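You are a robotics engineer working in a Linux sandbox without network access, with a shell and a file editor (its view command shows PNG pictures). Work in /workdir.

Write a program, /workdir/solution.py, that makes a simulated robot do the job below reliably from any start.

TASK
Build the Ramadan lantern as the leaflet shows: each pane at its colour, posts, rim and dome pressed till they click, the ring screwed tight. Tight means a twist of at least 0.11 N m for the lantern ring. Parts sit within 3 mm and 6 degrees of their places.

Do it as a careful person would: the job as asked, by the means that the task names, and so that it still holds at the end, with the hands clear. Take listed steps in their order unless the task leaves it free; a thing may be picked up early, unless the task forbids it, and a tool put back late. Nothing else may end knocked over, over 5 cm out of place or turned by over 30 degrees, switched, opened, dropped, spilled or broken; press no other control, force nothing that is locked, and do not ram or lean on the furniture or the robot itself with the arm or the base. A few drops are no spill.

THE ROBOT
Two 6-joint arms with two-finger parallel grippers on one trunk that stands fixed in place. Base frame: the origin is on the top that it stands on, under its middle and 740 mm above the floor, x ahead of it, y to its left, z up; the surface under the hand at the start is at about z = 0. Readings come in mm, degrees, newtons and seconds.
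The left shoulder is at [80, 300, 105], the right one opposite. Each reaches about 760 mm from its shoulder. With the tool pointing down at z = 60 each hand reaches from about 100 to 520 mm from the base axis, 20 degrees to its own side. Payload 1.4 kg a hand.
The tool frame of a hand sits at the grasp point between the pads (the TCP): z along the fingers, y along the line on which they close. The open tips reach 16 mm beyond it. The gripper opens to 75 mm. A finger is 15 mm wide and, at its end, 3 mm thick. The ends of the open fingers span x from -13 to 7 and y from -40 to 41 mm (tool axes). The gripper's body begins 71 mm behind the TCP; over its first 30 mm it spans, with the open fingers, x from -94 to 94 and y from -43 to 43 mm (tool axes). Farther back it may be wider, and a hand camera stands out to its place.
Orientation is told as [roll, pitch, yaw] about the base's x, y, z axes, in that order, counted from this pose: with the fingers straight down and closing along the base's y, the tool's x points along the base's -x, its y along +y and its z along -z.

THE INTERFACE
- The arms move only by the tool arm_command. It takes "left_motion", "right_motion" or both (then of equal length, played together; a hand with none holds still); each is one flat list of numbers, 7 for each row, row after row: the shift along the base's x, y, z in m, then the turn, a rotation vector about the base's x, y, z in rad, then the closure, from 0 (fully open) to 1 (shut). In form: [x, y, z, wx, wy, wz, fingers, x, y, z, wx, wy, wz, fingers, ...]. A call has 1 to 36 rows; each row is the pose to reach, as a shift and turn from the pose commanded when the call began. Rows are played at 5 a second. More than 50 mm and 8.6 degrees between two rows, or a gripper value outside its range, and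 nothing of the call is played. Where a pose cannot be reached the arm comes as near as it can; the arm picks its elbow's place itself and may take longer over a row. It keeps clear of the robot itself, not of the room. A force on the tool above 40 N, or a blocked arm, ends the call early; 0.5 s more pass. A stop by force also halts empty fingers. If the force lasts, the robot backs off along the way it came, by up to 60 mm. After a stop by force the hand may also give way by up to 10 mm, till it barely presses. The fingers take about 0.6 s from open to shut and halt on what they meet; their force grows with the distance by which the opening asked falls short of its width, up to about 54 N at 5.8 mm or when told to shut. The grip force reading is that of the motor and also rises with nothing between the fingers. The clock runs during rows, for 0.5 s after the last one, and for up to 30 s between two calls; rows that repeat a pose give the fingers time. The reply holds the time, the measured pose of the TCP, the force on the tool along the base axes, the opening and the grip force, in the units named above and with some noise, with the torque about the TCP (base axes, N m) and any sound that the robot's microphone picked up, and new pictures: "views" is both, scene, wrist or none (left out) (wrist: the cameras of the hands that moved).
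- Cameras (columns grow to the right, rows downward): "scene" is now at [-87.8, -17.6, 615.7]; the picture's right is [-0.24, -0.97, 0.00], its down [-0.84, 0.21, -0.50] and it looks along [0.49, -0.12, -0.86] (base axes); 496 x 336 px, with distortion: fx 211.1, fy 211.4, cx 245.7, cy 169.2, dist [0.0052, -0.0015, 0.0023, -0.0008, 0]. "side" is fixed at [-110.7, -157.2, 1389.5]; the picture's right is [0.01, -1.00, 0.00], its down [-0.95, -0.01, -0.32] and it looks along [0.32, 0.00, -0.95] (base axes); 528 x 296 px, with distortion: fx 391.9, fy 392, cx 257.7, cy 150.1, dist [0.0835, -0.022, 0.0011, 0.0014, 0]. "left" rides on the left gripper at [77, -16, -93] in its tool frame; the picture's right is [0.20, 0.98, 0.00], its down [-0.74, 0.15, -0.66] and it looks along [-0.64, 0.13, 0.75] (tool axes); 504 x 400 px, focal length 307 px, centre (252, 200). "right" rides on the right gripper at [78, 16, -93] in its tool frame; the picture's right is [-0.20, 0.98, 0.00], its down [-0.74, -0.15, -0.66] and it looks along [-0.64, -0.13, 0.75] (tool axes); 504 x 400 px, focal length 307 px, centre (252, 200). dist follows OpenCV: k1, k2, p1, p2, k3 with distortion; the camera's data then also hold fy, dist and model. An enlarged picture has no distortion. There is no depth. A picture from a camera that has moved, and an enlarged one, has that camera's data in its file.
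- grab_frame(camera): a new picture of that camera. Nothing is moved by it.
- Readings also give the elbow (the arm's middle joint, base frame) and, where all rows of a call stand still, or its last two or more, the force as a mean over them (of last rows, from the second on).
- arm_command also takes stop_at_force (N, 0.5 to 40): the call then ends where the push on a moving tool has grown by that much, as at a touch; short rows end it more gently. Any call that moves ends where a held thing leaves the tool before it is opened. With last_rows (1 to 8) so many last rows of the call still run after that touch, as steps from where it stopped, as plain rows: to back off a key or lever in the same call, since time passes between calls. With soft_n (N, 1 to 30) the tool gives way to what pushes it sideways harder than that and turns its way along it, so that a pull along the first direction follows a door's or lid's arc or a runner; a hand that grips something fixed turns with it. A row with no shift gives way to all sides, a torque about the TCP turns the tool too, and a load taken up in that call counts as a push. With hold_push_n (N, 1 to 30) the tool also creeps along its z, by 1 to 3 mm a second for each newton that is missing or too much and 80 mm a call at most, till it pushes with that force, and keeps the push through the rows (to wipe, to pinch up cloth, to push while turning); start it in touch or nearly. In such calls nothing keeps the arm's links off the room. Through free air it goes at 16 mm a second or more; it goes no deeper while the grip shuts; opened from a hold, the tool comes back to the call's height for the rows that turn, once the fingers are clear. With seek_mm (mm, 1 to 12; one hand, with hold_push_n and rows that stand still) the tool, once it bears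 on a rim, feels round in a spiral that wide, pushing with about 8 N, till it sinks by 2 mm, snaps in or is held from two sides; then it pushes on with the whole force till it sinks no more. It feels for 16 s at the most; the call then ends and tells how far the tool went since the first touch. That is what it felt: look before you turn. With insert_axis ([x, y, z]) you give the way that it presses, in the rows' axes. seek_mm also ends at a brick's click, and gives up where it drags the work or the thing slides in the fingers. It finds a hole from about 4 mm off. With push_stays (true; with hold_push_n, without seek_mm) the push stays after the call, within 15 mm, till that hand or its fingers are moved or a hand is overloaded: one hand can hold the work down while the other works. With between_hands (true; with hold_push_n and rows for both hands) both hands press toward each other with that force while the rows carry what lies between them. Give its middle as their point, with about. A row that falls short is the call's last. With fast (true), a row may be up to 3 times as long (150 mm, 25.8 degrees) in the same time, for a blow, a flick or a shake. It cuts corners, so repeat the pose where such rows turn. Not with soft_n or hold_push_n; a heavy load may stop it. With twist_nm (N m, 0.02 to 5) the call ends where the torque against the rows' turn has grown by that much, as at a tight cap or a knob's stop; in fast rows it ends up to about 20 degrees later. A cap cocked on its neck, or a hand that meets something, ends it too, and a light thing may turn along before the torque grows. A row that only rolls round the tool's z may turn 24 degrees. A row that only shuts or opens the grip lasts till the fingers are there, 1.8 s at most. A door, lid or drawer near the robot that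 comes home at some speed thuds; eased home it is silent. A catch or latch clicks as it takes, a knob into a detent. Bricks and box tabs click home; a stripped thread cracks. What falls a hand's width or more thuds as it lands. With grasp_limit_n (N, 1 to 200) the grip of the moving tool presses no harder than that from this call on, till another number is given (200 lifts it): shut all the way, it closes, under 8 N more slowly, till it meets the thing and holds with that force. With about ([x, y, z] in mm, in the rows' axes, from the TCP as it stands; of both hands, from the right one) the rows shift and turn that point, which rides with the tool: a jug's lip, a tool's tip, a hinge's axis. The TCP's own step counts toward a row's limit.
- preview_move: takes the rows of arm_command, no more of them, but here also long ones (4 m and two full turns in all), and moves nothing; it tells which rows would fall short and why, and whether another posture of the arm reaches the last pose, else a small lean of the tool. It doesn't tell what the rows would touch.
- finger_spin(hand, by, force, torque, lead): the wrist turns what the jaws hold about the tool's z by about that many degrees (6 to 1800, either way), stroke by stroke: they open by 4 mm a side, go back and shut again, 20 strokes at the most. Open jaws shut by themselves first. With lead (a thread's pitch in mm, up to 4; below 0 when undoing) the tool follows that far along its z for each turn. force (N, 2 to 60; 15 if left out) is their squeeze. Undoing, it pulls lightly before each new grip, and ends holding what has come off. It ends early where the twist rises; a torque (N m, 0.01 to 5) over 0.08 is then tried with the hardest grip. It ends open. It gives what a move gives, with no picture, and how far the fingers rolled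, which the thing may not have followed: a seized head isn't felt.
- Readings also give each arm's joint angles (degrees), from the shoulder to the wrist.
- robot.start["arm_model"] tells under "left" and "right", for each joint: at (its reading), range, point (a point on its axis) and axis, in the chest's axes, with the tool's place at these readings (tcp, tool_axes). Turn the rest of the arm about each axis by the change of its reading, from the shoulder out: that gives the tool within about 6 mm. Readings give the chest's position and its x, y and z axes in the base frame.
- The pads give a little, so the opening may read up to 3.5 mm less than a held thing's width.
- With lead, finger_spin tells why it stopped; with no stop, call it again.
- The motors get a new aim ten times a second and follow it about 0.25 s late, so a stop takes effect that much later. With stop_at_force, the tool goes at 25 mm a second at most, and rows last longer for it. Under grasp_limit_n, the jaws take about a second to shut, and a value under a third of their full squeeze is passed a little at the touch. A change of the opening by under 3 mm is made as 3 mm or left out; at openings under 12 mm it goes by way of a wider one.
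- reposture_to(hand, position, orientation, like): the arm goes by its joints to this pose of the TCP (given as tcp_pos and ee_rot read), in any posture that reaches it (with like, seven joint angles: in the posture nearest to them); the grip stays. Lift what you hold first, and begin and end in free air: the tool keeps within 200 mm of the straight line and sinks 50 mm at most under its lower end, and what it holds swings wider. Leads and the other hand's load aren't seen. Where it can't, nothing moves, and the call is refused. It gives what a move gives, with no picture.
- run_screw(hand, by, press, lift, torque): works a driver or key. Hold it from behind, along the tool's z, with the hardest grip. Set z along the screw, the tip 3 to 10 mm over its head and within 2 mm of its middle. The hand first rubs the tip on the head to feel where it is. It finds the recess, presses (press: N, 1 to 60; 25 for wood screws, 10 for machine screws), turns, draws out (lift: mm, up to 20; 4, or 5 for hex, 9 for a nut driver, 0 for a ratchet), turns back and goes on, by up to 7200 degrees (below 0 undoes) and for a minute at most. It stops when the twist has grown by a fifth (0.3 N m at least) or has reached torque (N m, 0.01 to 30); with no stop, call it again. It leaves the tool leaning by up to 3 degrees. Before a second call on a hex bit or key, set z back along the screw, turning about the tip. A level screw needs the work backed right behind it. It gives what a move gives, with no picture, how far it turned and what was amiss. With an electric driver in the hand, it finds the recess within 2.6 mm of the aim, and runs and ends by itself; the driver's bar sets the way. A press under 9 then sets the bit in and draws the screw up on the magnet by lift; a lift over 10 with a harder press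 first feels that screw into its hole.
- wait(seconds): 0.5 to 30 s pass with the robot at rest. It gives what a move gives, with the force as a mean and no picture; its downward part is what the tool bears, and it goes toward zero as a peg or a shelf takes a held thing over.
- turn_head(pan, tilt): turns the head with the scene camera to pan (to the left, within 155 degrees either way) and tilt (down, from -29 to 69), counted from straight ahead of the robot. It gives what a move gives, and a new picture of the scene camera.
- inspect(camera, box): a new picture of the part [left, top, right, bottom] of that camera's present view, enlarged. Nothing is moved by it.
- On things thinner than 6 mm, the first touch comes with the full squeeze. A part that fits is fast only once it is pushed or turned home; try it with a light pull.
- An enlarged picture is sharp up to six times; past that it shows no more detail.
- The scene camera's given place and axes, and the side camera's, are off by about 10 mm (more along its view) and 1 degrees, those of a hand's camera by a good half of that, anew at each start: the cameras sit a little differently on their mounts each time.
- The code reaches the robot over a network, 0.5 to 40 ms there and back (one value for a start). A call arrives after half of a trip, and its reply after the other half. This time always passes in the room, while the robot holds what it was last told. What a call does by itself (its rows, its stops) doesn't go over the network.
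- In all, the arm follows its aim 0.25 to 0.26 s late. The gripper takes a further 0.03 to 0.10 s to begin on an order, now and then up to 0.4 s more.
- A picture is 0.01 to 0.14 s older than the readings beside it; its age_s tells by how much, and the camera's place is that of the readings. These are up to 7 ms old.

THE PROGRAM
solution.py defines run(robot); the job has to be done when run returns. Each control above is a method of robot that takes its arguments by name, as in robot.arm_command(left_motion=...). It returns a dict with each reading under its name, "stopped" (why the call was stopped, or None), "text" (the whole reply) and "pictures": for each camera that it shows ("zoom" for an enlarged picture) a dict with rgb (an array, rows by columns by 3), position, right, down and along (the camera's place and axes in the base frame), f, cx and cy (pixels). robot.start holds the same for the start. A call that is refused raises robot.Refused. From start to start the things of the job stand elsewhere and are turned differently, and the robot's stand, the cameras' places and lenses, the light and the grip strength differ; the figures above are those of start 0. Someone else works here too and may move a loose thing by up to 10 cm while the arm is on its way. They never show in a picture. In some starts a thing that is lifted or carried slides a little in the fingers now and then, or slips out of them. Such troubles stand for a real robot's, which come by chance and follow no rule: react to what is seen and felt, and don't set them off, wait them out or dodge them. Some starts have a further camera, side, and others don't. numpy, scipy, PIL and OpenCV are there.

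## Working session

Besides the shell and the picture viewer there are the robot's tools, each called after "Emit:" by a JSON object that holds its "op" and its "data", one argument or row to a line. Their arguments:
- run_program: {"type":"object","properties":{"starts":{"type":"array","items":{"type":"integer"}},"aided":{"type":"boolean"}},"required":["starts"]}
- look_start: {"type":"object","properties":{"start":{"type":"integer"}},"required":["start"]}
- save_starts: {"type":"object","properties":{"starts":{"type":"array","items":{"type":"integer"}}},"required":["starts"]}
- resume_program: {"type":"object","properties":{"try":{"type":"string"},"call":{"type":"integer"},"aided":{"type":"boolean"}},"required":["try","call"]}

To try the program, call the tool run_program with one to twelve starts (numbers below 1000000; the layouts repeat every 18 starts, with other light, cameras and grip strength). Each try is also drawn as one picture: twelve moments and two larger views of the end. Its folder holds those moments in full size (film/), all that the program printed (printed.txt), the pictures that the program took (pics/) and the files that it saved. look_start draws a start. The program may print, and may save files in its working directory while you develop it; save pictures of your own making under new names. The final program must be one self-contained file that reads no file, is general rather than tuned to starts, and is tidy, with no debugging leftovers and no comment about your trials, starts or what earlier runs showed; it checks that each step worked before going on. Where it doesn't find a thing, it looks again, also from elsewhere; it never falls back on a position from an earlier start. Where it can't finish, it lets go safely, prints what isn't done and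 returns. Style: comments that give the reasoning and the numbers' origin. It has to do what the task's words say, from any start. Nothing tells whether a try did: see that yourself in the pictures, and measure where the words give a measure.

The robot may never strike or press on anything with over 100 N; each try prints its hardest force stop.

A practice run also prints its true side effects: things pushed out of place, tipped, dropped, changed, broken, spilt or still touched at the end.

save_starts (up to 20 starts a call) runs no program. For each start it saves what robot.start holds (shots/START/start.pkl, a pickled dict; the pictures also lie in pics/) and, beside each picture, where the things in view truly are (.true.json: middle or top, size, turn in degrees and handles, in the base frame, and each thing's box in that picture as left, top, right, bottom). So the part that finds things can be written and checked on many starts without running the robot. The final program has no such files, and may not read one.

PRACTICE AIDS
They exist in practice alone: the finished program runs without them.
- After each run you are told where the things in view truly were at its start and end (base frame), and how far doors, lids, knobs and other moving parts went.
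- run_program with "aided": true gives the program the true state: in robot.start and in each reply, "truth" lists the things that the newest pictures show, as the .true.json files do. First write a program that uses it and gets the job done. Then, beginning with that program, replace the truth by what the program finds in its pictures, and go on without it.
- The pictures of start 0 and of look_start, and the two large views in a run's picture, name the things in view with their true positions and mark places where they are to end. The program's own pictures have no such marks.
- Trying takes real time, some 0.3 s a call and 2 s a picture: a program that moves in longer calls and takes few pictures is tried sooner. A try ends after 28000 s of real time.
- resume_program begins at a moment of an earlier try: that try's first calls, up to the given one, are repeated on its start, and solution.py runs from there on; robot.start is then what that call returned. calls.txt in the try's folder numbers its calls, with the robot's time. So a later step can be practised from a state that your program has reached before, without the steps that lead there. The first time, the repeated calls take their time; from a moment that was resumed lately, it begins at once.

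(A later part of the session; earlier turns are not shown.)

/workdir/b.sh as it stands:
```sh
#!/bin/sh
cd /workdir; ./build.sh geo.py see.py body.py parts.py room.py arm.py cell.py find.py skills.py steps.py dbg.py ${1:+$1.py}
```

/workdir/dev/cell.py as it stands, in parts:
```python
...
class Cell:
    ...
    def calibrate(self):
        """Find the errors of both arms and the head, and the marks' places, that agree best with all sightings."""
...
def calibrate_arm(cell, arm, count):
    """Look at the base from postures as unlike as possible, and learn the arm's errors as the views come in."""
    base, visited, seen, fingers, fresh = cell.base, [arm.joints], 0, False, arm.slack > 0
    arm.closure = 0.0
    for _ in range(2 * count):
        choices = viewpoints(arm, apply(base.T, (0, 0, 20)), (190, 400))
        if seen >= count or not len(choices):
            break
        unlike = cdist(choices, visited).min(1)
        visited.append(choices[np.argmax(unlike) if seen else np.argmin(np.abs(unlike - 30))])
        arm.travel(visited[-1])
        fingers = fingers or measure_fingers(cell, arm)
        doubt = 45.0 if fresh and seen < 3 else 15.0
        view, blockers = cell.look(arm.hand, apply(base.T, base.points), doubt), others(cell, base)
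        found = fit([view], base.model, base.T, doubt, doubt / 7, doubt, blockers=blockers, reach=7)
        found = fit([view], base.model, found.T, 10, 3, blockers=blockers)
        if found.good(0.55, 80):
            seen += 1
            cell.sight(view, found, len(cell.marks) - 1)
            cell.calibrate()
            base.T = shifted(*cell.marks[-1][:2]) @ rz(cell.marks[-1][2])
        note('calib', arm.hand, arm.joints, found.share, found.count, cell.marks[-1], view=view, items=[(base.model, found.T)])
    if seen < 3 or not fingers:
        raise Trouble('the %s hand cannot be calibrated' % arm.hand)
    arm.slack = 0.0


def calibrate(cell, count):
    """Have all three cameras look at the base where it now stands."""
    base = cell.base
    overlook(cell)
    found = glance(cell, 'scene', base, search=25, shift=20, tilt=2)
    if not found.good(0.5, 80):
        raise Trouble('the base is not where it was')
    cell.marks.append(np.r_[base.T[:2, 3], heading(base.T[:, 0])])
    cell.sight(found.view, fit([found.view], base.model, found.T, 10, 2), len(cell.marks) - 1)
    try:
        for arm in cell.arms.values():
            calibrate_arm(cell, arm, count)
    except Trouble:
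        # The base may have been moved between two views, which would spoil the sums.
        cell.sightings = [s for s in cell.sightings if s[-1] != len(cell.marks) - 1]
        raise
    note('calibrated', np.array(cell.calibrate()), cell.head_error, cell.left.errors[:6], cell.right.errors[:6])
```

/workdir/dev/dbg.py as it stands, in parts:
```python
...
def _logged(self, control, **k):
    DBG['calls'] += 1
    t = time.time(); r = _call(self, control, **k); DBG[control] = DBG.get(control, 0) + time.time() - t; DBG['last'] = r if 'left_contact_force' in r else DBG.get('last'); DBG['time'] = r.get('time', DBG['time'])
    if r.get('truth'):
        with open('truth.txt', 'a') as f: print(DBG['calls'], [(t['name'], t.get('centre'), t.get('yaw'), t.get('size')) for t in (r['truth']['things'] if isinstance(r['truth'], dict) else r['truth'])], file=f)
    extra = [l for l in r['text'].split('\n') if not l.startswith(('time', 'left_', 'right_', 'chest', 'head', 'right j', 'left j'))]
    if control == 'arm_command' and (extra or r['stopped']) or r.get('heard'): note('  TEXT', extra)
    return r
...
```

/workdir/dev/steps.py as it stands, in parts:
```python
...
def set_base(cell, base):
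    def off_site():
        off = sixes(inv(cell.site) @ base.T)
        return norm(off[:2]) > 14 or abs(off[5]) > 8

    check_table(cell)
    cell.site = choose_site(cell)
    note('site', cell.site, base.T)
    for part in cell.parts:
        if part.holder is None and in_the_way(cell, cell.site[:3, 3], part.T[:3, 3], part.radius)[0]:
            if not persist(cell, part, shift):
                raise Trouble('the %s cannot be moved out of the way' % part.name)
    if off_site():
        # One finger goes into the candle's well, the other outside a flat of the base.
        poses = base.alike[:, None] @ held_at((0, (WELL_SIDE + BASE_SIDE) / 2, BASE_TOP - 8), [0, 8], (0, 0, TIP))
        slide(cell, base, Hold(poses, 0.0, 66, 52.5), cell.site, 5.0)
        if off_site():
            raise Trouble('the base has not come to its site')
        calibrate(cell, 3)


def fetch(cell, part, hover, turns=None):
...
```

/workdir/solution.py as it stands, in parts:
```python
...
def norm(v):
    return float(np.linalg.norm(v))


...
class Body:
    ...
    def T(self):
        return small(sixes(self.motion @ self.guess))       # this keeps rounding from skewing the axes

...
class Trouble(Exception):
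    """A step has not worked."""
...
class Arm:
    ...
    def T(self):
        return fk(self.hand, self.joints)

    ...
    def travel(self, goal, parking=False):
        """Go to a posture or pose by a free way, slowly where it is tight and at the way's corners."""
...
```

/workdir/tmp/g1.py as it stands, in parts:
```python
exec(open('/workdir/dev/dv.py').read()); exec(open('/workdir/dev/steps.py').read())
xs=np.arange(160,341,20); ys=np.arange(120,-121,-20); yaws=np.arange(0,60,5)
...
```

```bash
cd /workdir && grep -v "TEXT" simruns/0_1/log.txt | cut -c1-220 | head -150
```

```text
c0 ===== survey_room base 0 0 
c13 see scene leaflet [442.8 -403.5 9.1 0.2 -0.7 0.5] [-4.7 4.3 9.1 0.2 -0.7 0.7] 0.99 208 #1@13
c13 candidate leaflet 0.63 0.99 208 
c13 wall [1 0 0.] 570.00 55.664772 
c13 wall [0 1 0.] 444.00 112.85159 
c13 wall [-0 -1 -0.] 698.00 38.249733 
c14 see scene base [314.1 -101.7 9.3 -0.1 -0.7 32.5] [-3.8 5.1 9.3 -0.1 -0.7 -0.2] 1.00 310 #2@14
c14 candidate base 0.67 1.00 310 
c15 see scene base [314.1 -101.7 9.4 -0.1 -0.7 32.5] [-4.1 4.6 9.4 -0.1 -0.7 0.] 1.00 309 #3@15
c18 calib left [-40.2 4.7 82.8 74.8 -20.8 -15.9] 0.97 304 [308.9 -105.7 32.4] #4@18
c20 calib left [-76 28.4 57.1 83.3 22.4 81.1] 0.95 339 [308.5 -106.8 32.5] #5@20
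c22 calib left [-64.9 -10.2 107.8 49.1 5.3 37.6] 0.96 303 [308.6 -106.8 32.5] #6@22
c24 calib left [-67.6 31.5 53.2 83.5 12.1 23.5] 0.99 409 [308.6 -106.9 32.5] #7@24
c26 calib left [-54.2 25.4 62 79.1 -7.6 -61.1] 0.93 390 [308.6 -107 32.5] #8@26
c29 calib right [19.5 -32.5 119.4 72 19.8 36.1] 0.94 324 [308.5 -107.1 32.4] #9@29
c32 calib right [93.4 -37.4 123.6 81.6 -37.3 -70.9] 0.95 337 [305 -109.2 32.] #10@32
c34 calib right [45.9 1.4 91.2 81.2 -8 -50.7] 1.00 368 [305 -109.2 32.] #11@34
c36 calib right [9.1 -10.4 102.5 81.6 23.9 93.1] 0.90 390 [305 -109.2 32.] #12@36
c38 calib right [49.1 -6.4 92.4 85.3 -8.6 19.1] 0.99 419 [305 -109.2 32.] #13@38
c38 calibrated [0.06 0.32 0.19 0.18 0.16 0.2 0.19 1.4 0.15 0.24 0.14 0.2 0.21] [1.2 4.3 3.6 -0.6 0.5 0.2] [-0.49 0.61 0.34 0.48 0.06 0.99] [1.9 -1.1 -0.2 3.6 1.2 1.2] 
c38 ===== survey_table base 0 54.10 
c50 see scene leaflet [430.9 -412 -0.2 -0 -0 -0.1] [-0.5 -4.7 -0.2 -0 -0 0.9] 1.00 207 #14@50
c50 candidate leaflet 0.60 1.00 207 
c50 wall [1 0 0.] 550.00 55.439995 
c50 wall [0 1 0.] 426.00 120.1246 
c50 wall [-0 -1 -0.] 698.00 38.70204 
c51 see scene pane rack [479.6 202.3 -0.7 0 0 172.9] [0.6 -2.3 -0.7 0 0 -0.2] 0.99 455 #15@51
c51 candidate pane rack 0.60 0.99 455 
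c52 see scene post rack [453.4 -60.5 -0.5 -0 -0.1 -0.1] [-2.7 3.5 -0.5 -0 -0.1 0.7] 0.99 413 #16@52
c52 candidate post rack 0.50 0.99 413 
c53 see scene rim [195.5 68.8 -0.7 -0 0 70.] [0.55 0.78 -0.66 -0.05 0 1.48] 0.99 271 #17@53
c53 candidate rim 0.70 0.99 271 
c54 see scene dome [259.9 -405.6 0.2 -0 -0.1 -30.7] [0.8 -1.4 0.2 -0 -0.1 2.7] 0.96 255 #18@54
c54 candidate dome 0.62 0.96 255 
c55 see scene ring [376.8 -480.4 13.1 -102 0.1 7.6] [6 0.3 -0.3 0 -10.2 -2.1] 0.96 216 #19@55
c55 candidate ring 0.61 0.96 216 
c56 see scene crown [303.7 -291 0.3 0 -0.1 -37.9] [-0.8 0.6 0.35 0 -0.14 -0.82] 0.62 32 #20@56
c56 candidate crown 0.73 0.62 32 
c57 see scene candle [268.9 175.3 0.5 -0.1 0 26.6] [0.52 -1.02 0.55 -0.11 0 -0.25] 1.00 54 #21@57
c57 candidate candle 0.43 1.00 54 
c58 marks [0.95 0.95 0.95 0.95 0.95 0.95] [1 2 0 1 2 0] [0 0 0 0 0 0.] 
c59 panes [0.99 0.99 0.99 0.99 0.99 0.99] [2 2 1 1 0 0] [0.01 0.01 0 0 0 0.] [1 4 0 3 2 5] 
c59 ===== set_base base 0 61.10 
c60 see scene base [305.1 -109.2 -0.1 -0 -0 32.] [0.03 -0.05 -0.06 -0.04 -0.01 -0.] 1.00 314 #22@60
c61 see scene candle [269.1 175.4 0.2 -0.1 0 26.3] [-0.13 -0.05 0.16 -0.08 0.05 -0.31] 1.00 53 #23@61
c62 see scene rim [195.4 68.8 -0.6 -0 0 70.] [0.15 -0.23 -0.58 -0.03 0 0.01] 0.99 269 #24@62
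c63 see scene dome [259.9 -405.6 0.2 -0 -0.1 -30.7] [-0.09 0.04 0.2 -0.03 -0.09 -0.] 0.95 255 #25@63
c64 see scene crown [303.8 -291.1 0.2 -0 -0.1 -38.1] [-0.15 0.01 0.19 -0 -0.08 -0.23] 0.62 32 #26@64
c65 see scene ring [376.9 -480.5 13 -102 0 7.6] [0.19 0.33 -0.17 0.01 -0.01 0.04] 0.98 218 #27@65
c65 site [210 20 0 0 0 58.2] [305 -109.2 0 0 0 32.] 
c65 ===== shift rim 0 61.10 
c65 grasp rim 38.89 left [4.1 36 24.5 180 10 180.] [-51.8 3.9 123.1 43 0.3 1.9] 
c67 see left rim [195 68.8 -0.3 0 0 70.1] [0 0.22 -0.26 0.03 0.01 0.04] 0.98 295 #28@67
c67 grasp rim 38.61 left [4.1 36 24.5 180 10 180.] [-51.8 3.9 123.1 42.9 0.3 1.9] 
c69 see left rim [195.1 68.9 -0.3 -0 0 -49.9] [0.02 0.17 -0.03 0.02 -0.02 0.01] 1.00 252 #29@69
c71 see left rim [195.1 68.9 -0.3 0 -0 -49.9] [-0.02 -0.01 -0.01 0.01 -0.01 -0.] 1.00 290 #30@71
c72 at grasp [-0.06 -0 -0.01 0.02 -0.04 0.02] 
c73 closed 1.80 0 
c74 lifted 1.80 
c80 see left rim [342.6 248.2 -0.3 -0 0 0.] [2.6 -1.8 -0.3 -0 0 0.] 1.00 249 #31@80
c80 slide base right 25.67 [305 -109.2 0 0 0 32.] [210 20 0 0 0 58.2] 
c82 see right base [305.1 -109.2 0.1 -0 -0 32.] [0.08 -0.01 0.14 -0.01 -0.01 -0.] 1.00 389 #32@82
c84 see right base [304.9 -109.3 -0 0 0 31.9] [-0.19 0.03 -0.16 0.04 0.05 -0.01] 1.00 374 #33@84
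c86 see right base [305 -109.2 0 -0 -0 32.] [0.1 0.03 0.04 -0.05 -0.05 0.04] 1.00 431 #34@86
c87 at grasp [-0.19 -0.18 -0.06 -0.02 -0.14 0.01] 
c88 closed 50.80 0 
c88 drag [305 -109.2 0 -0 -0 32.] 160.34 5.00 0.00 50.80 [0 0 0.] 
c89 drag [268.3 -63.8 -0.1 6 0.6 36.9] 102.10 1.00 -0.03 50.80 [0 0 0.] 
c90 drag [249.1 -36.9 -0 0.5 -0 43.1] 69.08 1.00 -0.03 50.80 [0 0 0.] 
c91 drag [229.4 -6.6 -0.5 1.2 -0.5 49.8] 32.95 1.00 -0.04 50.80 [0 0 0.] 
c92 drag [208.5 23.4 -0.5 1.3 -0.7 57.4] 3.72 1.00 -0.06 50.80 [0 0 0.] 
c96 see right base [207.1 24.4 -0.2 -0.1 0 57.7] [0.14 1.37 -0.22 -0.08 0.03 0.03] 1.00 384 #35@96
c99 see scene base [207.1 24.5 -0.1 -0 0.1 57.6] [0.05 -0.02 0.17 0.04 0.11 -0.07] 0.99 280 #36@99
c102 calib left [-39.2 4 92.5 83.2 -23 -26.7] 1.00 423 [207 24.5 57.7] #37@102
c102 TROUBLE base the left arm finds no free way route:787 < route:786 < route:786 < travel:940 < calibrate_arm:1137 < calibrate:1165 < set_base:1947 
c102 ===== set_base base 1 125.10 
c104 see left base [207.1 24.6 -0.1 0 -0 57.7] [0.1 -0.01 -0.06 0.02 -0.01 -0.] 0.99 382 #38@104
c105 see scene base [207.1 24.6 -0.1 -0 -0 57.7] [-0 -0.07 -0.08 -0.04 -0.01 0.] 0.99 321 #39@105
c106 see scene candle [269.2 175.6 0 -0 0 27.] [-0.02 0.1 0.04 -0.01 0.01 0.34] 1.00 30 #40@106
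c107 see scene rim [343.1 248.1 -0.6 0.1 -0.1 -0.1] [0.51 -0.12 -0.33 0.11 -0.08 -0.08] 0.99 139 #41@107
c108 see scene dome [259.9 -405.5 -0 0 -0.1 -30.7] [-0.1 0.11 -0.03 0.02 -0.08 0.02] 0.96 255 #42@108
c109 see scene crown [303.8 -291 0.1 -0 -0.1 -38.2] [-0.24 0.05 0.12 -0 -0.05 -0.28] 0.62 32 #43@109
c110 see scene ring [376.9 -480.3 12.9 -101.9 0.1 7.6] [0.18 0.45 0.04 0.06 -0.03 0.06] 0.95 210 #44@110
c110 site [207.1 24.6 0 0 0 58.1] [207.1 24.6 -0.1 0 -0 57.7] 
c110 ===== set_part candle 0 127.00 
c111 see scene base [207.1 24.6 -0.1 -0 -0 57.7] [-0.01 -0.07 -0.08 -0.04 -0 -0.] 0.99 321 #45@111
c112 see scene candle [269.2 175.6 0 -0 0 27.] [-0.03 0.08 0.04 -0.04 0.02 0.37] 1.00 30 #46@112
c113 see scene rim [343.1 248.1 -0.6 0.1 -0.1 -0.1] [0.51 -0.12 -0.33 0.12 -0.07 -0.09] 0.99 139 #47@113
c114 see scene dome [259.9 -405.5 -0 0 -0.1 -30.7] [-0.08 0.1 -0.05 0.02 -0.08 0.02] 0.95 255 #48@114
c115 see scene crown [303.7 -291 0.1 0 -0.1 -38.2] [-0.26 0.05 0.14 0.01 -0.07 -0.36] 0.62 32 #49@115
c116 see scene ring [376.9 -480.3 12.8 -101.9 0 7.6] [0.2 0.49 0.02 0.06 -0.02 0.04] 0.95 208 #50@116
c116 grasp candle 51.51 left [2 0 52 180 0 180.] [-31.2 6.2 114.9 58.9 -0 -2.2] 
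c118 see left candle [269 176 0.3 0 -0 29.9] [-0 0.5 0.3 0 -0 3.2] 1.00 117 #51@118
c118 grasp candle 51.56 left [2 0 52 180 0 180.] [-30.6 6.1 114.9 59 0 0.4] 
c120 see left candle [269 175.9 0.1 -0 -0 -30.4] [0.11 -0.07 -0.2 -0.01 -0.03 -0.27] 1.00 135 #52@120
c122 see left candle [269 176 0.1 -0 -0 -30.2] [-0.03 0.06 -0.04 0.01 0.01 0.26] 1.00 202 #53@122
c123 at grasp [-0.08 -0.07 0.1 0.03 -0.06 0.02] 
c124 closed 21.20 0 
c125 lifted 21.20 
c126 watch 66 87 [0.61 0.66 -0.43] 1.45 1.00 
c128 lantern [0.04 -0.11 -0.12] [-0.02 -0.06 0.] 1.00 338 
c129   far scene [-0.02 0.03 -0.08] 1.00 284 
c130   far right [-0.09 0.05 0.1] 0.95 332 
c130 held 0 [-0.16 0.03 0.19] [0.04 0.02 0.01] 0.99 151 rel [-0.7 0.4 51.3 -0 0 -120.2] 
c130    #54@128
c130    #55@129
c130    #56@130
c132 lantern [0 0.03 -0.02] [-0 0.01 -0.01] 0.98 388 
c133   far scene [-0.13 0.04 0.14] 1.00 285 
c134   far right [-0.11 0.02 0.13] 1.00 412 
c134 held 0 [0.04 -0.01 -0.06] [-0.02 -0.07 -0.] 0.99 110 rel [-0.8 0.4 29.4 -0 -0.1 -120.1] 
c134    #57@132
c134    #58@133
c134    #59@134
c135 hover 0.87 [-0.03 0.64 -0.09 -0 -0.02 0.19] 
c136 peck [0 0.] 4.09 [0 0.6 -4.1 -0 -0 0.2] [0 0 0.] 
c137 lowered [-0.35 0.1 0.04 -0 -0.13 -0.12] [0 0 2.] 
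c140 lantern [0.25 -0.01 -0.05] [-0 -0.07 0.02] 1.00 425 
c141   far scene [-0.37 0.04 0.15] 1.00 287 
c142   far right [-0.35 0.03 0.17] 1.00 451 
c142 held 0 [-0.11 0.26 -0.05] [0.11 0.03 -0.08] 0.99 162 rel [0 -0 16.3 0 0 -120.1] 
c142    #60@140
c142    #61@141
c142    #62@142
c142 LEFT candle [-0.01 0.05 0 0.04 0 -0.1] 0.99 162 
```

```bash
cd /workdir && python3 - <<'E'
import re
def sub(f,a,b):
    s=open(f).read(); assert s.count(a)==1,(f,a,s.count(a)); open(f,'w').write(s.replace(a,b))
sub('dev/dbg.py',"if not l.startswith(('time',","if l and not l.startswith(('time',")
sub('dev/cell.py',"""        arm.travel(visited[-1])
""","""        try:
            arm.travel(visited[-1])
        except Trouble:
            continue
""")
sub('dev/cell.py',"""        cell.sightings = [s for s in cell.sightings if s[-1] != len(cell.marks) - 1]
""","""        cell.marks.pop()
        cell.sightings = [s for s in cell.sightings if s[-1] != len(cell.marks)]
""")
sub('dev/steps.py',"""            raise Trouble('the base has not come to its site')
        calibrate(cell, 3)
""","""            raise Trouble('the base has not come to its site')
    if norm(cell.marks[-1][:2] - base.T[:2, 3]) > 30:      # the arms' errors matter most where the lantern is built
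        calibrate(cell, 3)
""")
E
./b.sh && cp solution.py tmp/solA.py && export OMP_NUM_THREADS=1 OPENBLAS_NUM_THREADS=1 SOL=/workdir/tmp/solA.py
(timeout 560 python3 dev/sim.py 0 2 skip=13 > tmp/o1.txt 2>&1 &) ; timeout 560 python3 dev/sim.py 3 1 > tmp/o2.txt 2>&1; cat tmp/o1.txt tmp/o2.txt
```

```text
   SIM 188 HIT left green pane -1.8 ball 359 load
   SIM 188 HIT left post -4.3 ball 314 load
   SIM 188 HIT left post -3.7 ball 182 load
   SIM 188 HIT left post -2.3 ball 137 load
   SIM 189 HIT left blue pane -1.6 ball 350 load
   SIM 189 HIT left blue pane -1.8 ball 144 load
   SIM 190 HIT left red pane -1.7 ball 200 load
   SIM 190 HIT left post -1.8 ball 351 load
   SIM 190 HIT left candle -8.6 ball 209 load
   SIM 190 HIT left red pane -4.5 ball 93 
   SIM 190 HIT left post -11.8 ball 93 
   SIM 191 HIT left base -6.6 ball 188 load
   SIM 195 HIT left green pane -15.5 ball 102 
   SIM 195 HIT left post -17.1 ball 104 
   SIM 196 HIT left blue pane -11.0 ball 123 
   SIM 196 HIT left red pane -1.7 ball 192 load
   SIM 196 HIT left post -9.0 ball 125 
   SIM 196 HIT left post -1.9 ball 142 load
   SIM 197 HIT left post -1.8 ball 119 
   SIM 201 HIT left green pane -2.0 ball 286 load
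   SIM 202 HIT left post -1.8 ball 142 load
   SIM 204 HIT left post -4.3 ball 323 load
   SIM 209 HIT left green pane -1.7 ball 359 load
   SIM 209 HIT left blue pane -1.8 ball 326 load
   SIM 209 HIT left post -3.8 ball 314 load
   SIM 209 HIT left post -3.3 ball 182 load
   SIM 209 HIT left post -2.4 ball 137 load
   SIM 211 HIT left red pane -1.6 ball 200 load
   SIM 212 HIT left candle -8.8 ball 209 load
   SIM 212 HIT left red pane -5.2 ball 93 
   SIM 212 HIT left blue pane -1.8 ball 143 load
   SIM 212 HIT left post -12.3 ball 93 
   SIM 212 HIT left post -12.3 ball 87 
   SIM 212 HIT left base -6.6 ball 188 load
   SIM 216 HIT left green pane -14.5 ball 102 
   SIM 216 HIT left blue pane -12.0 ball 100 
   SIM 216 HIT left post -18.2 ball 104 
   SIM 217 HIT left red pane -1.7 ball 165 load
   SIM 217 HIT left post -2.6 ball 142 load
   SIM 218 HIT left post -2.9 ball 119 
   SIM 218 HIT left post -8.0 ball 89 
   SIM 224 HIT left red pane -1.7 ball 165 load
   SIM 224 HIT left post -1.8 ball 142 load
   SIM 225 HIT left post -4.1 ball 323 load
   SIM 231 HIT left red pane -1.9 ball 266 load
   SIM 231 HIT left green pane -1.7 ball 359 load
   SIM 231 HIT left post -4.6 ball 313 load
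   SIM 231 HIT left post -4.5 ball 182 load
   SIM 231 HIT left post -2.8 ball 137 load
   SIM 231 HIT left post -2.8 ball 189 load
   SIM 232 HIT left blue pane -1.5 ball 326 load
   SIM 232 HIT left blue pane -1.9 ball 137 load
   SIM 232 HIT left post -3.8 ball 351 load
   SIM 233 HIT left base -1.6 ball 188 load
   SIM 233 HIT left candle -6.8 ball 209 load
   SIM 233 HIT left red pane -5.2 ball 93 
   SIM 233 HIT left post -13.8 ball 93 
   SIM 238 HIT left red pane -3.8 ball 104 
   SIM 238 HIT left green pane -14.4 ball 102 
   SIM 238 HIT left post -16.3 ball 104 
   SIM 238 HIT left blue pane -11.9 ball 123 
   SIM 239 HIT left post -8.2 ball 89 
   SIM 239 HIT left post -3.2 ball 142 load
   SIM 240 HIT left post -4.4 ball 119 
   SIM 245 HIT left post -1.6 ball 142 load
   SIM 246 HIT left post -2.8 ball 346 load
   SIM 255 HIT left blue pane -2.0 ball 298 load
   SIM 255 HIT left post -1.9 ball 314 load
   SIM 255 HIT left post -1.6 ball 182 load
   SIM 256 HIT left green pane -3.8 ball 25 
   SIM 256 HIT left blue pane -1.7 ball 153 load
   SIM 258 HIT left candle -8.9 ball 209 load
   SIM 258 HIT left red pane -3.3 ball 93 
   SIM 258 HIT left post -9.5 ball 93 
   SIM 258 HIT left post -9.5 ball 87 
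   SIM 258 HIT left base -5.5 ball 188 load
   SIM 259 HIT left red pane -5.6 ball 113 
   SIM 262 HIT left blue pane -14.9 ball 100 
   SIM 262 HIT left post -18.7 ball 104 
   SIM 263 HIT left green pane -8.3 ball 102 
   SIM 263 HIT left post -3.4 ball 151 load
   SIM 264 HIT left post -5.6 ball 89 
   SIM 265 HIT left red pane -1.5 ball 216 load
   SIM 269 HIT left green pane -1.7 ball 285 load
   SIM 269 HIT left post -2.6 ball 151 load
   SIM 280 HIT left green pane -2.0 ball 150 load
   SIM 280 HIT left blue pane -1.6 ball 153 load
   SIM 280 HIT left post -4.0 ball 143 load
   SIM 281 HIT left green pane -3.9 ball 55 
   SIM 281 HIT left blue pane -1.7 ball 325 load
   SIM 281 HIT left post -3.0 ball 178 load
   SIM 282 HIT left candle -8.8 ball 230 load
   SIM 282 HIT left red pane -7.9 ball 93 
   SIM 282 HIT left post -9.7 ball 93 
   SIM 282 HIT left post -9.6 ball 87 
   SIM 282 HIT left post -3.2 ball 104 
   SIM 284 HIT left red pane -9.2 ball 104 
   SIM 284 HIT left base -2.8 ball 23 
   SIM 288 HIT left green pane -12.0 ball 87 
   SIM 288 HIT left blue pane -12.4 ball 97 
   SIM 289 HIT left post -3.5 ball 103 
   SIM 289 HIT left post -8.5 ball 86 
   SIM 290 HIT left red pane -1.7 ball 166 load
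   SIM 294 HIT left green pane -1.7 ball 298 load
rim: the rim finds no way into its place
   SIM 305 HIT left green pane -1.7 ball 359 load
   SIM 305 HIT left post -4.2 ball 314 load
   SIM 305 HIT left post -3.6 ball 182 load
   SIM 305 HIT left post -2.5 ball 137 load
   SIM 306 HIT left blue pane -1.5 ball 350 load
   SIM 306 HIT left blue pane -1.9 ball 144 load
   SIM 306 HIT left red pane -2.0 ball 200 load
   SIM 306 HIT left post -1.9 ball 351 load
   SIM 307 HIT left candle -8.5 ball 209 load
   SIM 307 HIT left red pane -4.9 ball 93 
   SIM 307 HIT left post -12.4 ball 93 
   SIM 307 HIT left base -6.4 ball 188 load
   SIM 311 HIT left green pane -15.0 ball 102 
   SIM 311 HIT left post -17.2 ball 104 
   SIM 312 HIT left blue pane -11.1 ball 123 
   SIM 312 HIT left red pane -1.8 ball 192 load
   SIM 312 HIT left post -8.4 ball 89 
   SIM 312 HIT left post -2.2 ball 142 load
   SIM 313 HIT left post -2.6 ball 119 
   SIM 318 HIT left green pane -1.7 ball 286 load
   SIM 319 HIT left post -1.8 ball 142 load
   SIM 320 HIT left post -3.5 ball 323 load
   SIM 326 HIT left green pane -1.7 ball 359 load
   SIM 326 HIT left post -4.2 ball 314 load
   SIM 326 HIT left post -3.7 ball 182 load
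   SIM 326 HIT left post -2.6 ball 137 load
   SIM 327 HIT left blue pane -1.8 ball 144 load
   SIM 327 HIT left red pane -1.7 ball 200 load
   SIM 327 HIT left post -2.2 ball 351 load
   SIM 328 HIT left candle -8.0 ball 209 load
   SIM 328 HIT left red pane -5.4 ball 93 
   SIM 328 HIT left blue pane -10.8 ball 91 
   SIM 328 HIT left post -13.0 ball 93 
   SIM 329 HIT left base -6.4 ball 188 load
   SIM 333 HIT left green pane -13.7 ball 102 
   SIM 333 HIT left post -18.1 ball 104 
   SIM 334 HIT left post -8.2 ball 103 
   SIM 334 HIT left post -4.2 ball 142 load
   SIM 335 HIT left blue pane -7.5 ball 93 
   SIM 335 HIT left post -3.9 ball 93 
   SIM 340 HIT left post -2.1 ball 142 load
   SIM 341 HIT left post -2.6 ball 323 load
   SIM 349 HIT left red pane -1.9 ball 221 load
   SIM 349 HIT left green pane -1.8 ball 340 load
   SIM 349 HIT left blue pane -1.5 ball 351 load
   SIM 349 HIT left post -4.7 ball 313 load
   SIM 349 HIT left post -4.1 ball 182 load
   SIM 349 HIT left post -3.5 ball 137 load
   SIM 349 HIT left post -2.7 ball 189 load
   SIM 350 HIT left blue pane -1.6 ball 144 load
   SIM 351 HIT left post -2.6 ball 67 
   SIM 352 HIT left candle -7.6 ball 209 load
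   SIM 352 HIT left red pane -6.1 ball 93 
   SIM 352 HIT left post -13.6 ball 93 
   SIM 352 HIT left base -6.7 ball 188 load
   SIM 356 HIT left red pane -5.0 ball 104 
   SIM 356 HIT left green pane -13.8 ball 104 
   SIM 356 HIT left blue pane -12.4 ball 125 
   SIM 356 HIT left post -17.2 ball 104 
   SIM 357 HIT left post -9.0 ball 103 
   SIM 357 HIT left post -3.0 ball 142 load
   SIM 358 HIT left post -5.1 ball 119 
   SIM 362 HIT left green pane -1.9 ball 285 load
   SIM 365 HIT left post -3.1 ball 346 load
   SIM 374 HIT left blue pane -1.9 ball 298 load
   SIM 374 HIT left post -1.7 ball 314 load
   SIM 375 HIT left red pane -1.5 ball 200 load
   SIM 375 HIT left green pane -3.9 ball 25 
   SIM 375 HIT left blue pane -1.8 ball 153 load
   SIM 376 HIT left candle -8.8 ball 209 load
   SIM 376 HIT left red pane -3.1 ball 93 
   SIM 376 HIT left post -9.4 ball 93 
   SIM 376 HIT left post -9.3 ball 87 
   SIM 377 HIT left base -5.4 ball 188 load
   SIM 380 HIT left blue pane -15.0 ball 100 
   SIM 380 HIT left post -18.5 ball 104 
   SIM 381 HIT left red pane -5.4 ball 113 
   SIM 381 HIT left green pane -8.3 ball 102 
   SIM 382 HIT left post -3.4 ball 151 load
   SIM 382 HIT left post -5.5 ball 89 
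   SIM 388 HIT left green pane -1.7 ball 285 load
   SIM 388 HIT left post -2.4 ball 151 load
   SIM 399 HIT left green pane -2.0 ball 159 load
   SIM 399 HIT left post -3.9 ball 143 load
   SIM 400 HIT left green pane -4.1 ball 55 
   SIM 400 HIT left post -3.0 ball 178 load
   SIM 400 HIT left blue pane -2.0 ball 325 load
   SIM 401 HIT left candle -8.6 ball 209 load
   SIM 401 HIT left red pane -7.3 ball 93 
   SIM 401 HIT left blue pane -1.9 ball 142 load
   SIM 401 HIT left post -9.8 ball 93 
   SIM 401 HIT left post -9.8 ball 87 
   SIM 401 HIT left post -3.3 ball 104 
   SIM 402 HIT left red pane -8.5 ball 104 
   SIM 403 HIT left base -2.9 ball 23 
   SIM 406 HIT left green pane -11.2 ball 87 
   SIM 406 HIT left blue pane -6.3 ball 97 
   SIM 407 HIT left post -3.5 ball 103 
   SIM 407 HIT left post -8.3 ball 86 
   SIM 408 HIT left red pane -1.6 ball 166 load
rim: the rim finds no way into its place
   SIM 423 HIT left green pane -1.8 ball 359 load
   SIM 423 HIT left blue pane -1.6 ball 326 load
   SIM 423 HIT left post -4.2 ball 314 load
   SIM 423 HIT left post -3.6 ball 182 load
   SIM 423 HIT left post -2.3 ball 137 load
   SIM 424 HIT left blue pane -1.9 ball 144 load
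   SIM 425 HIT left post -1.8 ball 351 load
   SIM 425 HIT left candle -8.7 ball 209 load
   SIM 425 HIT left red pane -4.5 ball 93 
   SIM 425 HIT left post -11.6 ball 93 
   SIM 427 HIT left red pane -6.1 ball 113 
   SIM 427 HIT left base -2.0 ball 24 
   SIM 430 HIT left green pane -15.9 ball 102 
   SIM 430 HIT left blue pane -12.7 ball 97 
   SIM 430 HIT left post -16.4 ball 104 
   SIM 431 HIT left post -9.3 ball 125 
   SIM 433 HIT left red pane -2.0 ball 166 load
   SIM 436 HIT left green pane -1.6 ball 274 load
   SIM 439 HIT left post -4.5 ball 323 load
   SIM 444 HIT left green pane -2.0 ball 360 load
   SIM 444 HIT left post -4.6 ball 314 load
   SIM 444 HIT left post -4.3 ball 182 load
   SIM 444 HIT left post -2.2 ball 137 load
   SIM 445 HIT left blue pane -1.8 ball 326 load
   SIM 445 HIT left post -2.3 ball 351 load
   SIM 446 HIT left red pane -1.9 ball 200 load
   SIM 447 HIT left candle -7.0 ball 209 load
   SIM 447 HIT left red pane -3.3 ball 93 
   SIM 447 HIT left post -12.7 ball 93 
   SIM 448 HIT left base -2.1 ball 24 
   SIM 451 HIT left green pane -17.1 ball 102 
   SIM 451 HIT left post -15.2 ball 104 
   SIM 452 HIT left blue pane -11.4 ball 123 
   SIM 452 HIT left post -12.4 ball 125 
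   SIM 452 HIT left post -3.1 ball 142 load
   SIM 453 HIT left post -2.5 ball 93 
   SIM 457 HIT left green pane -1.6 ball 274 load
   SIM 459 HIT left post -1.6 ball 142 load
   SIM 460 HIT left post -2.0 ball 323 load
   SIM 466 HIT left red pane -1.7 ball 221 load
   SIM 466 HIT left green pane -1.9 ball 359 load
   SIM 466 HIT left post -4.7 ball 313 load
   SIM 466 HIT left post -4.7 ball 182 load
   SIM 466 HIT left post -2.5 ball 137 load
   SIM 466 HIT left post -2.5 ball 189 load
   SIM 467 HIT left blue pane -1.7 ball 326 load
   SIM 467 HIT left blue pane -1.9 ball 137 load
   SIM 467 HIT left post -3.7 ball 351 load
   SIM 468 HIT left candle -7.1 ball 209 load
   SIM 468 HIT left red pane -4.7 ball 93 
   SIM 468 HIT left post -13.7 ball 93 
   SIM 470 HIT left base -2.1 ball 24 
   SIM 473 HIT left red pane -3.2 ball 104 
   SIM 473 HIT left green pane -15.4 ball 102 
   SIM 473 HIT left post -15.8 ball 104 
   SIM 473 HIT left blue pane -11.7 ball 123 
   SIM 474 HIT left post -9.2 ball 89 
   SIM 474 HIT left post -2.4 ball 142 load
   SIM 475 HIT left post -3.3 ball 119 
   SIM 479 HIT left red pane -1.9 ball 165 load
   SIM 479 HIT left green pane -1.9 ball 286 load
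   SIM 480 HIT left post -1.5 ball 142 load
   SIM 481 HIT left post -3.3 ball 323 load
   SIM 490 HIT left blue pane -1.8 ball 298 load
   SIM 490 HIT left post -1.7 ball 314 load
   SIM 492 HIT left red pane -1.8 ball 200 load
   SIM 492 HIT left green pane -3.8 ball 25 
   SIM 492 HIT left blue pane -1.9 ball 153 load
   SIM 493 HIT left candle -8.9 ball 209 load
   SIM 493 HIT left red pane -3.4 ball 93 
   SIM 493 HIT left post -9.2 ball 93 
   SIM 493 HIT left post -9.2 ball 87 
   SIM 493 HIT left base -5.7 ball 188 load
   SIM 497 HIT left blue pane -15.4 ball 100 
   SIM 497 HIT left post -18.4 ball 104 
   SIM 498 HIT left red pane -5.7 ball 113 
   SIM 498 HIT left green pane -8.3 ball 102 
   SIM 498 HIT left post -3.8 ball 151 load
   SIM 499 HIT left post -5.3 ball 89 
   SIM 504 HIT left green pane -1.8 ball 285 load
   SIM 505 HIT left post -2.7 ball 151 load
   SIM 515 HIT left green pane -1.7 ball 159 load
   SIM 515 HIT left post -4.0 ball 143 load
   SIM 516 HIT left green pane -4.6 ball 55 
   SIM 516 HIT left post -2.4 ball 178 load
   SIM 517 HIT left blue pane -1.9 ball 325 load
   SIM 518 HIT left candle -8.9 ball 209 load
   SIM 518 HIT left red pane -1.7 ball 196 load
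   SIM 518 HIT left red pane -6.6 ball 93 
   SIM 518 HIT left blue pane -1.9 ball 142 load
   SIM 518 HIT left post -9.5 ball 93 
   SIM 518 HIT left post -9.5 ball 87 
   SIM 518 HIT left post -3.7 ball 104 
   SIM 519 HIT left base -2.9 ball 23 
   SIM 522 HIT left green pane -10.7 ball 102 
   SIM 523 HIT left blue pane -12.3 ball 97 
   SIM 524 HIT left post -3.5 ball 103 
   SIM 524 HIT left post -8.1 ball 86 
rim: the rim finds no way into its place
   SIM 540 HIT left red pane -1.6 ball 249 load
   SIM 540 HIT left green pane -1.8 ball 359 load
   SIM 540 HIT left post -4.7 ball 314 load
   SIM 540 HIT left post -4.1 ball 182 load
   SIM 540 HIT left post -2.6 ball 137 load
   SIM 540 HIT left post -1.5 ball 189 load
   SIM 541 HIT left blue pane -1.5 ball 298 load
   SIM 541 HIT left blue pane -1.7 ball 144 load
   SIM 541 HIT left post -2.4 ball 351 load
   SIM 542 HIT left candle -8.2 ball 209 load
   SIM 542 HIT left red pane -4.9 ball 93 
   SIM 542 HIT left post -12.8 ball 93 
   SIM 543 HIT left base -6.5 ball 188 load
   SIM 546 HIT left red pane -5.1 ball 104 
   SIM 546 HIT left green pane -15.0 ball 102 
   SIM 546 HIT left post -17.5 ball 104 
   SIM 547 HIT left blue pane -12.2 ball 123 
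   SIM 547 HIT left post -11.5 ball 125 
   SIM 548 HIT left post -2.1 ball 142 load
   SIM 548 HIT left post -2.9 ball 119 
   SIM 552 HIT left red pane -1.8 ball 192 load
   SIM 552 HIT left green pane -1.9 ball 286 load
   SIM 554 HIT left post -1.7 ball 142 load
   SIM 555 HIT left post -3.2 ball 323 load
   SIM 561 HIT left green pane -1.8 ball 359 load
   SIM 561 HIT left blue pane -1.8 ball 326 load
   SIM 561 HIT left post -3.9 ball 314 load
   SIM 561 HIT left post -3.3 ball 182 load
   SIM 561 HIT left post -2.3 ball 137 load
   SIM 563 HIT left candle -9.0 ball 209 load
   SIM 563 HIT left red pane -1.9 ball 171 load
   SIM 563 HIT left red pane -4.7 ball 93 
   SIM 563 HIT left blue pane -1.7 ball 143 load
   SIM 563 HIT left post -11.8 ball 93 
   SIM 563 HIT left post -11.8 ball 87 
   SIM 564 HIT left base -6.5 ball 188 load
   SIM 567 HIT left green pane -15.2 ball 102 
   SIM 567 HIT left blue pane -14.0 ball 100 
   SIM 567 HIT left post -17.8 ball 104 
   SIM 569 HIT left post -1.9 ball 142 load
   SIM 570 HIT left red pane -1.6 ball 192 load
   SIM 570 HIT left post -1.9 ball 119 
   SIM 570 HIT left post -8.5 ball 89 
   SIM 573 HIT left green pane -1.8 ball 286 load
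   SIM 575 HIT left post -1.6 ball 142 load
   SIM 577 HIT left post -4.8 ball 323 load
   SIM 583 HIT left red pane -1.7 ball 266 load
   SIM 583 HIT left green pane -1.6 ball 359 load
   SIM 583 HIT left blue pane -1.5 ball 351 load
   SIM 583 HIT left post -4.7 ball 313 load
   SIM 583 HIT left post -4.6 ball 182 load
   SIM 583 HIT left post -2.8 ball 137 load
   SIM 583 HIT left post -2.7 ball 189 load
   SIM 584 HIT left blue pane -1.6 ball 137 load
   SIM 584 HIT left post -3.4 ball 351 load
   SIM 585 HIT left candle -7.5 ball 209 load
   SIM 585 HIT left red pane -5.2 ball 93 
   SIM 585 HIT left post -13.6 ball 93 
   SIM 585 HIT left base -6.6 ball 188 load
   SIM 589 HIT left red pane -4.9 ball 104 
   SIM 589 HIT left green pane -14.4 ball 102 
   SIM 589 HIT left blue pane -12.7 ball 97 
   SIM 589 HIT left post -17.6 ball 104 
   SIM 590base: the base has not come to its site
red pane: the lantern is not where it was
red pane: the lantern is not where it was
red pane: the lantern is not where it was
red pane: the lantern is not where it was
red pane: the lantern is not where it was
SKIPPED red pane
   SIM 403 FELL post from 5 [364.  67.   0.] [0. 1. 0.]
post: the fingers missed the post
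post: the post is not where it was
post: the post is not where it was
post: the post is not where it was
post: the post is not where it was
GAVE UP no success with the post in 5 tries
real 79 sim 452 calls 449 arm 8 pics 14
RESULT 3 1 in base: 6 snapped 0 twist None
```

```bash
cd /workdir && grep -v "SIM HIT" simruns/0_2/log.txt | grep -v "   #" | awk '/set_part rim 0/{f=1} f' | cut -c1-200 | head -40; echo; grep -n "TROUBLE\|=====\|drag\|site" simruns/3_1/log.txt | cut -c1-200 | head -50
```

```text
c114 ===== set_part rim 0 162.50 
c115 see scene base [205.3 27.1 -0.3 0.1 -0 -1.8] [0.09 0.08 -0.25 0.06 -0.01 0.08] 0.67 276 
c116 see scene rim [343 248.3 -0.4 0.1 -0 0.1] [0.25 0.07 -0.1 0.06 -0.05 0.06] 0.99 207 
c117 see scene dome [260 -405.3 -0.1 -0 0 -30.9] [0.02 0.14 -0.05 -0.01 0.02 -0.21] 0.97 76 
c118 see scene crown [303.8 -290.9 0.1 -0 -0 -38.5] [-0.01 0.11 0.09 -0.01 -0.05 -0.56] 0.62 32 
c119 see scene ring [377.1 -480.1 12.9 -101.9 0 7.7] [0.43 0.47 -0.11 0.06 -0.13 0.01] 0.95 210 
c119 grasp rim 36.99 left [1.1 36 24.9 180 20 180.] [-3.4 -1.4 129.4 32.1 1.2 3.2] 
c121 see left rim [343 248.3 -0.2 -0 -0 0.] [0.25 0.1 0.08 -0.03 -0.02 0.01] 0.96 290 
c121 grasp rim 37.06 left [1.1 36 24.9 180 20 180.] [-3.3 -1.4 129.3 32.1 1.1 3.1] 
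c123 see left rim [343 248.3 -0.2 0 -0 0.] [-0.08 -0.01 0.04 0.01 0 0.01] 0.98 207 
c125 see left rim [343 248.3 -0.2 0 -0 0.1] [0 0.07 0 0.03 -0 0.05] 0.99 255 
c126 at grasp [-0.03 -0.05 0.05 0.02 0.06 0.04] 
c127 closed 1.80 0 
c128 lifted 1.80 
c130 watch 0 247 [0.5 0.05 -0.87] 1.63 1.00 
c131 lantern [0.5 -0.52 -0.57] [0.01 0.17 -1.07] 0.98 62 
c132   far scene [-0.35 0.51 -0.15] 0.96 144 
c132 held 0 [0.01 0.07 0.] [0.04 -0.01 0.04] 0.91 331 rel [-0.5 -0.1 138.7 0.3 0.1 -60.2] 
c132    
c132    
c134 lantern [1.38 -0.32 0.] [0.15 -0.2 -1.] 1.00 63 
c135   far scene [-0.65 0.89 -0.34] 0.96 140 
c135 held 0 [-0 0 0.] [0.01 -0.01 0.02] 0.88 310 rel [0.4 -0.1 131.2 -0.3 0.1 -59.9] 
c135    
c135    
c135 hover 0.45 [0.3 0.24 -0.23 -0.27 0.14 0.09] 
c136 peck [0 0.] 4.62 [-0.1 0.1 -4.5 0.1 -0.1 -0.] [0 0 0.] 
c137 press 10 False [-15.4 -1.4 -16 -0.4 4.1 0.] [0 0 0.] 1.80 
c138 press 17 False [-38.6 -3.6 -41.7 -1 10.9 0.1] [0 0 0.] 1.80 
c139 press 24 False [-59.9 -5.5 -73.1 -1.7 17.6 0.1] [0 0 0.] 1.80 
c140 press 31 False [-71.5 -14.4 -93.2 -4.4 20.9 -0.3] [0 0 13.5] 1.80 
c145 lantern [1.21 -0.57 -0.] [0.1 0.03 -0.85] 0.98 62 
c146   far scene [-0.83 0.97 -0.49] 0.96 141 
c146 held 0 [-0 -0 -0.] [0 0 0.02] 0.88 313 rel [-0.2 -0.1 131.5 -0 0 -60.1] 
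c146    
c146    
c146 hover 0.26 [0.03 -0.24 0.11 -0.04 0.01 -0.1] 
c147 peck [0 0.] 4.50 [-0 -0.2 -4.5 -0 -0 -0.] [0 0 0.] 
c148 press 10 False [-15.5 -1.7 -16 -0.5 4.3 0.] [0 0 0.] 1.80 
c149 press 17 False [-38.6 -4 -41.6 -1.1 11.1 0.1] [0 0 0.] 1.80 

1:c0 ===== survey_room base 0 0 
21:c38 ===== survey_table base 0 65.90 
43:c59 ===== set_base base 0 72.50 
50:c65 site [230 30 0 0 0 -117.8] [256.8 16.1 0 0 0 -132.] 
57:c73 drag [256.8 16.1 -0.1 0 -0 -132.] 30.23 5.00 0.00 50.80 [0 0 0.] 
58:c74 drag [201.5 41 -0.7 -6.1 -0.6 -117.5] 30.50 1.00 -0.05 50.80 [0 0 0.] 
59:c75 drag [239.8 25.6 1.3 2 0.1 -118.1] 10.70 1.00 -0.07 50.80 [0 0 0.] 
60:c76 drag [221.2 33.1 -1 -1.8 -0.2 -118.] 9.35 1.00 -0.16 50.80 [0 0 0.] 
61:c77 drag [238.7 27.5 1 1.4 0.3 -118.4] 9.03 1.00 -0.08 50.80 [0 0 0.] 
62:c78 drag [221.1 31.9 -0.7 -1.7 -0.5 -117.7] 9.13 1.00 -0.06 50.80 [0 0 0.] 
63:c79 drag [238.9 29.2 0.5 1.4 0.8 -117.9] 8.97 1.00 -0.11 50.80 [0 0 0.] 
64:c80 drag [220.3 30 -0.2 -1.6 -0.9 -118.4] 9.74 1.00 -0.03 50.80 [0 0 0.] 
65:c81 drag [238.8 31.8 0.1 1.3 1.1 -117.4] 8.99 1.00 -0.09 50.80 [0 0 0.] 
66:c82 drag [222 26.6 0.4 -1.4 -1.4 -118.6] 8.70 2.50 0.07 50.80 [0 0 0.] 
68:c87 TROUBLE base the base has not come to its site set_base:1950 < guarded:2310 
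69:c87 ===== set_base base 1 102.10 
76:c93 site [230 40 0 0 0 -116.8] [247.8 45 -0.3 -0.2 -0 -115.1] 
83:c101 drag [248.5 44.8 -0.1 0 0 -115.1] 19.09 5.00 0.00 50.80 [0 0 0.] 
84:c102 drag [198.5 23.6 -3 -3.4 -5.6 -116.8] 35.51 1.00 -0.03 50.80 [0 0 0.] 
85:c103 drag [236.4 42.6 1.3 1.5 2 -116.8] 6.86 1.65 -0.11 50.80 [0 0 0.] 
95:c124 ===== set_part candle 0 158.70 
136:c154 ===== set_part green pane 0 188.70 
176:c185 ===== set_part red pane 0 222.10 
214:c214 ===== set_part blue pane 0 257.60 
252:c242 ===== set_part blue pane 0 286.40 
290:c270 ===== set_part red pane 0 317.00 
305:c284 TROUBLE red pane the lantern is not where it was measure:1596 < bring:1645 < set_pane:1982 < set_part:2210 < guarded:2310 
306:c284 ===== set_part red pane 1 336.80 
315:c291 TROUBLE red pane the lantern is not where it was measure:1596 < bring:1645 < set_pane:1982 < set_part:2210 < guarded:2310 
316:c291 ===== set_part red pane 2 337.90 
325:c298 TROUBLE red pane the lantern is not where it was measure:1596 < bring:1645 < set_pane:1982 < set_part:2210 < guarded:2310 
326:c298 ===== set_part red pane 3 339.00 
335:c305 TROUBLE red pane the lantern is not where it was measure:1596 < bring:1645 < set_pane:1982 < set_part:2210 < guarded:2310 
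336:c305 ===== set_part red pane 4 340.10 
345:c312 TROUBLE red pane the lantern is not where it was measure:1596 < bring:1645 < set_pane:1982 < set_part:2210 < guarded:2310 
347:c319 ===== set_part green pane 0 361.30 
379:c344 ===== set_part post 0 390.50 
393:c360 TROUBLE post the fingers missed the post take:1502 < grab:1522 < fetch:1959 < set_post:1992 < set_part:2210 < guarded:2310 
394:c360 ===== set_part post 1 406.10 
409:c384 TROUBLE post the post is not where it was grab:1518 < fetch:1959 < set_post:1992 < set_part:2210 < guarded:2310 
410:c384 ===== set_part post 2 420.60 
424:c405 TROUBLE post the post is not where it was grab:1518 < fetch:1959 < set_post:1992 < set_part:2210 < guarded:2310 
425:c405 ===== set_part post 3 429.10 
439:c426 TROUBLE post the post is not where it was grab:1518 < fetch:1959 < set_post:1992 < set_part:2210 < guarded:2310 
440:c426 ===== set_part post 4 437.60 
454:c447 TROUBLE post the post is not where it was grab:1518 < fetch:1959 < set_post:1992 < set_part:2210 < guarded:2310 
```

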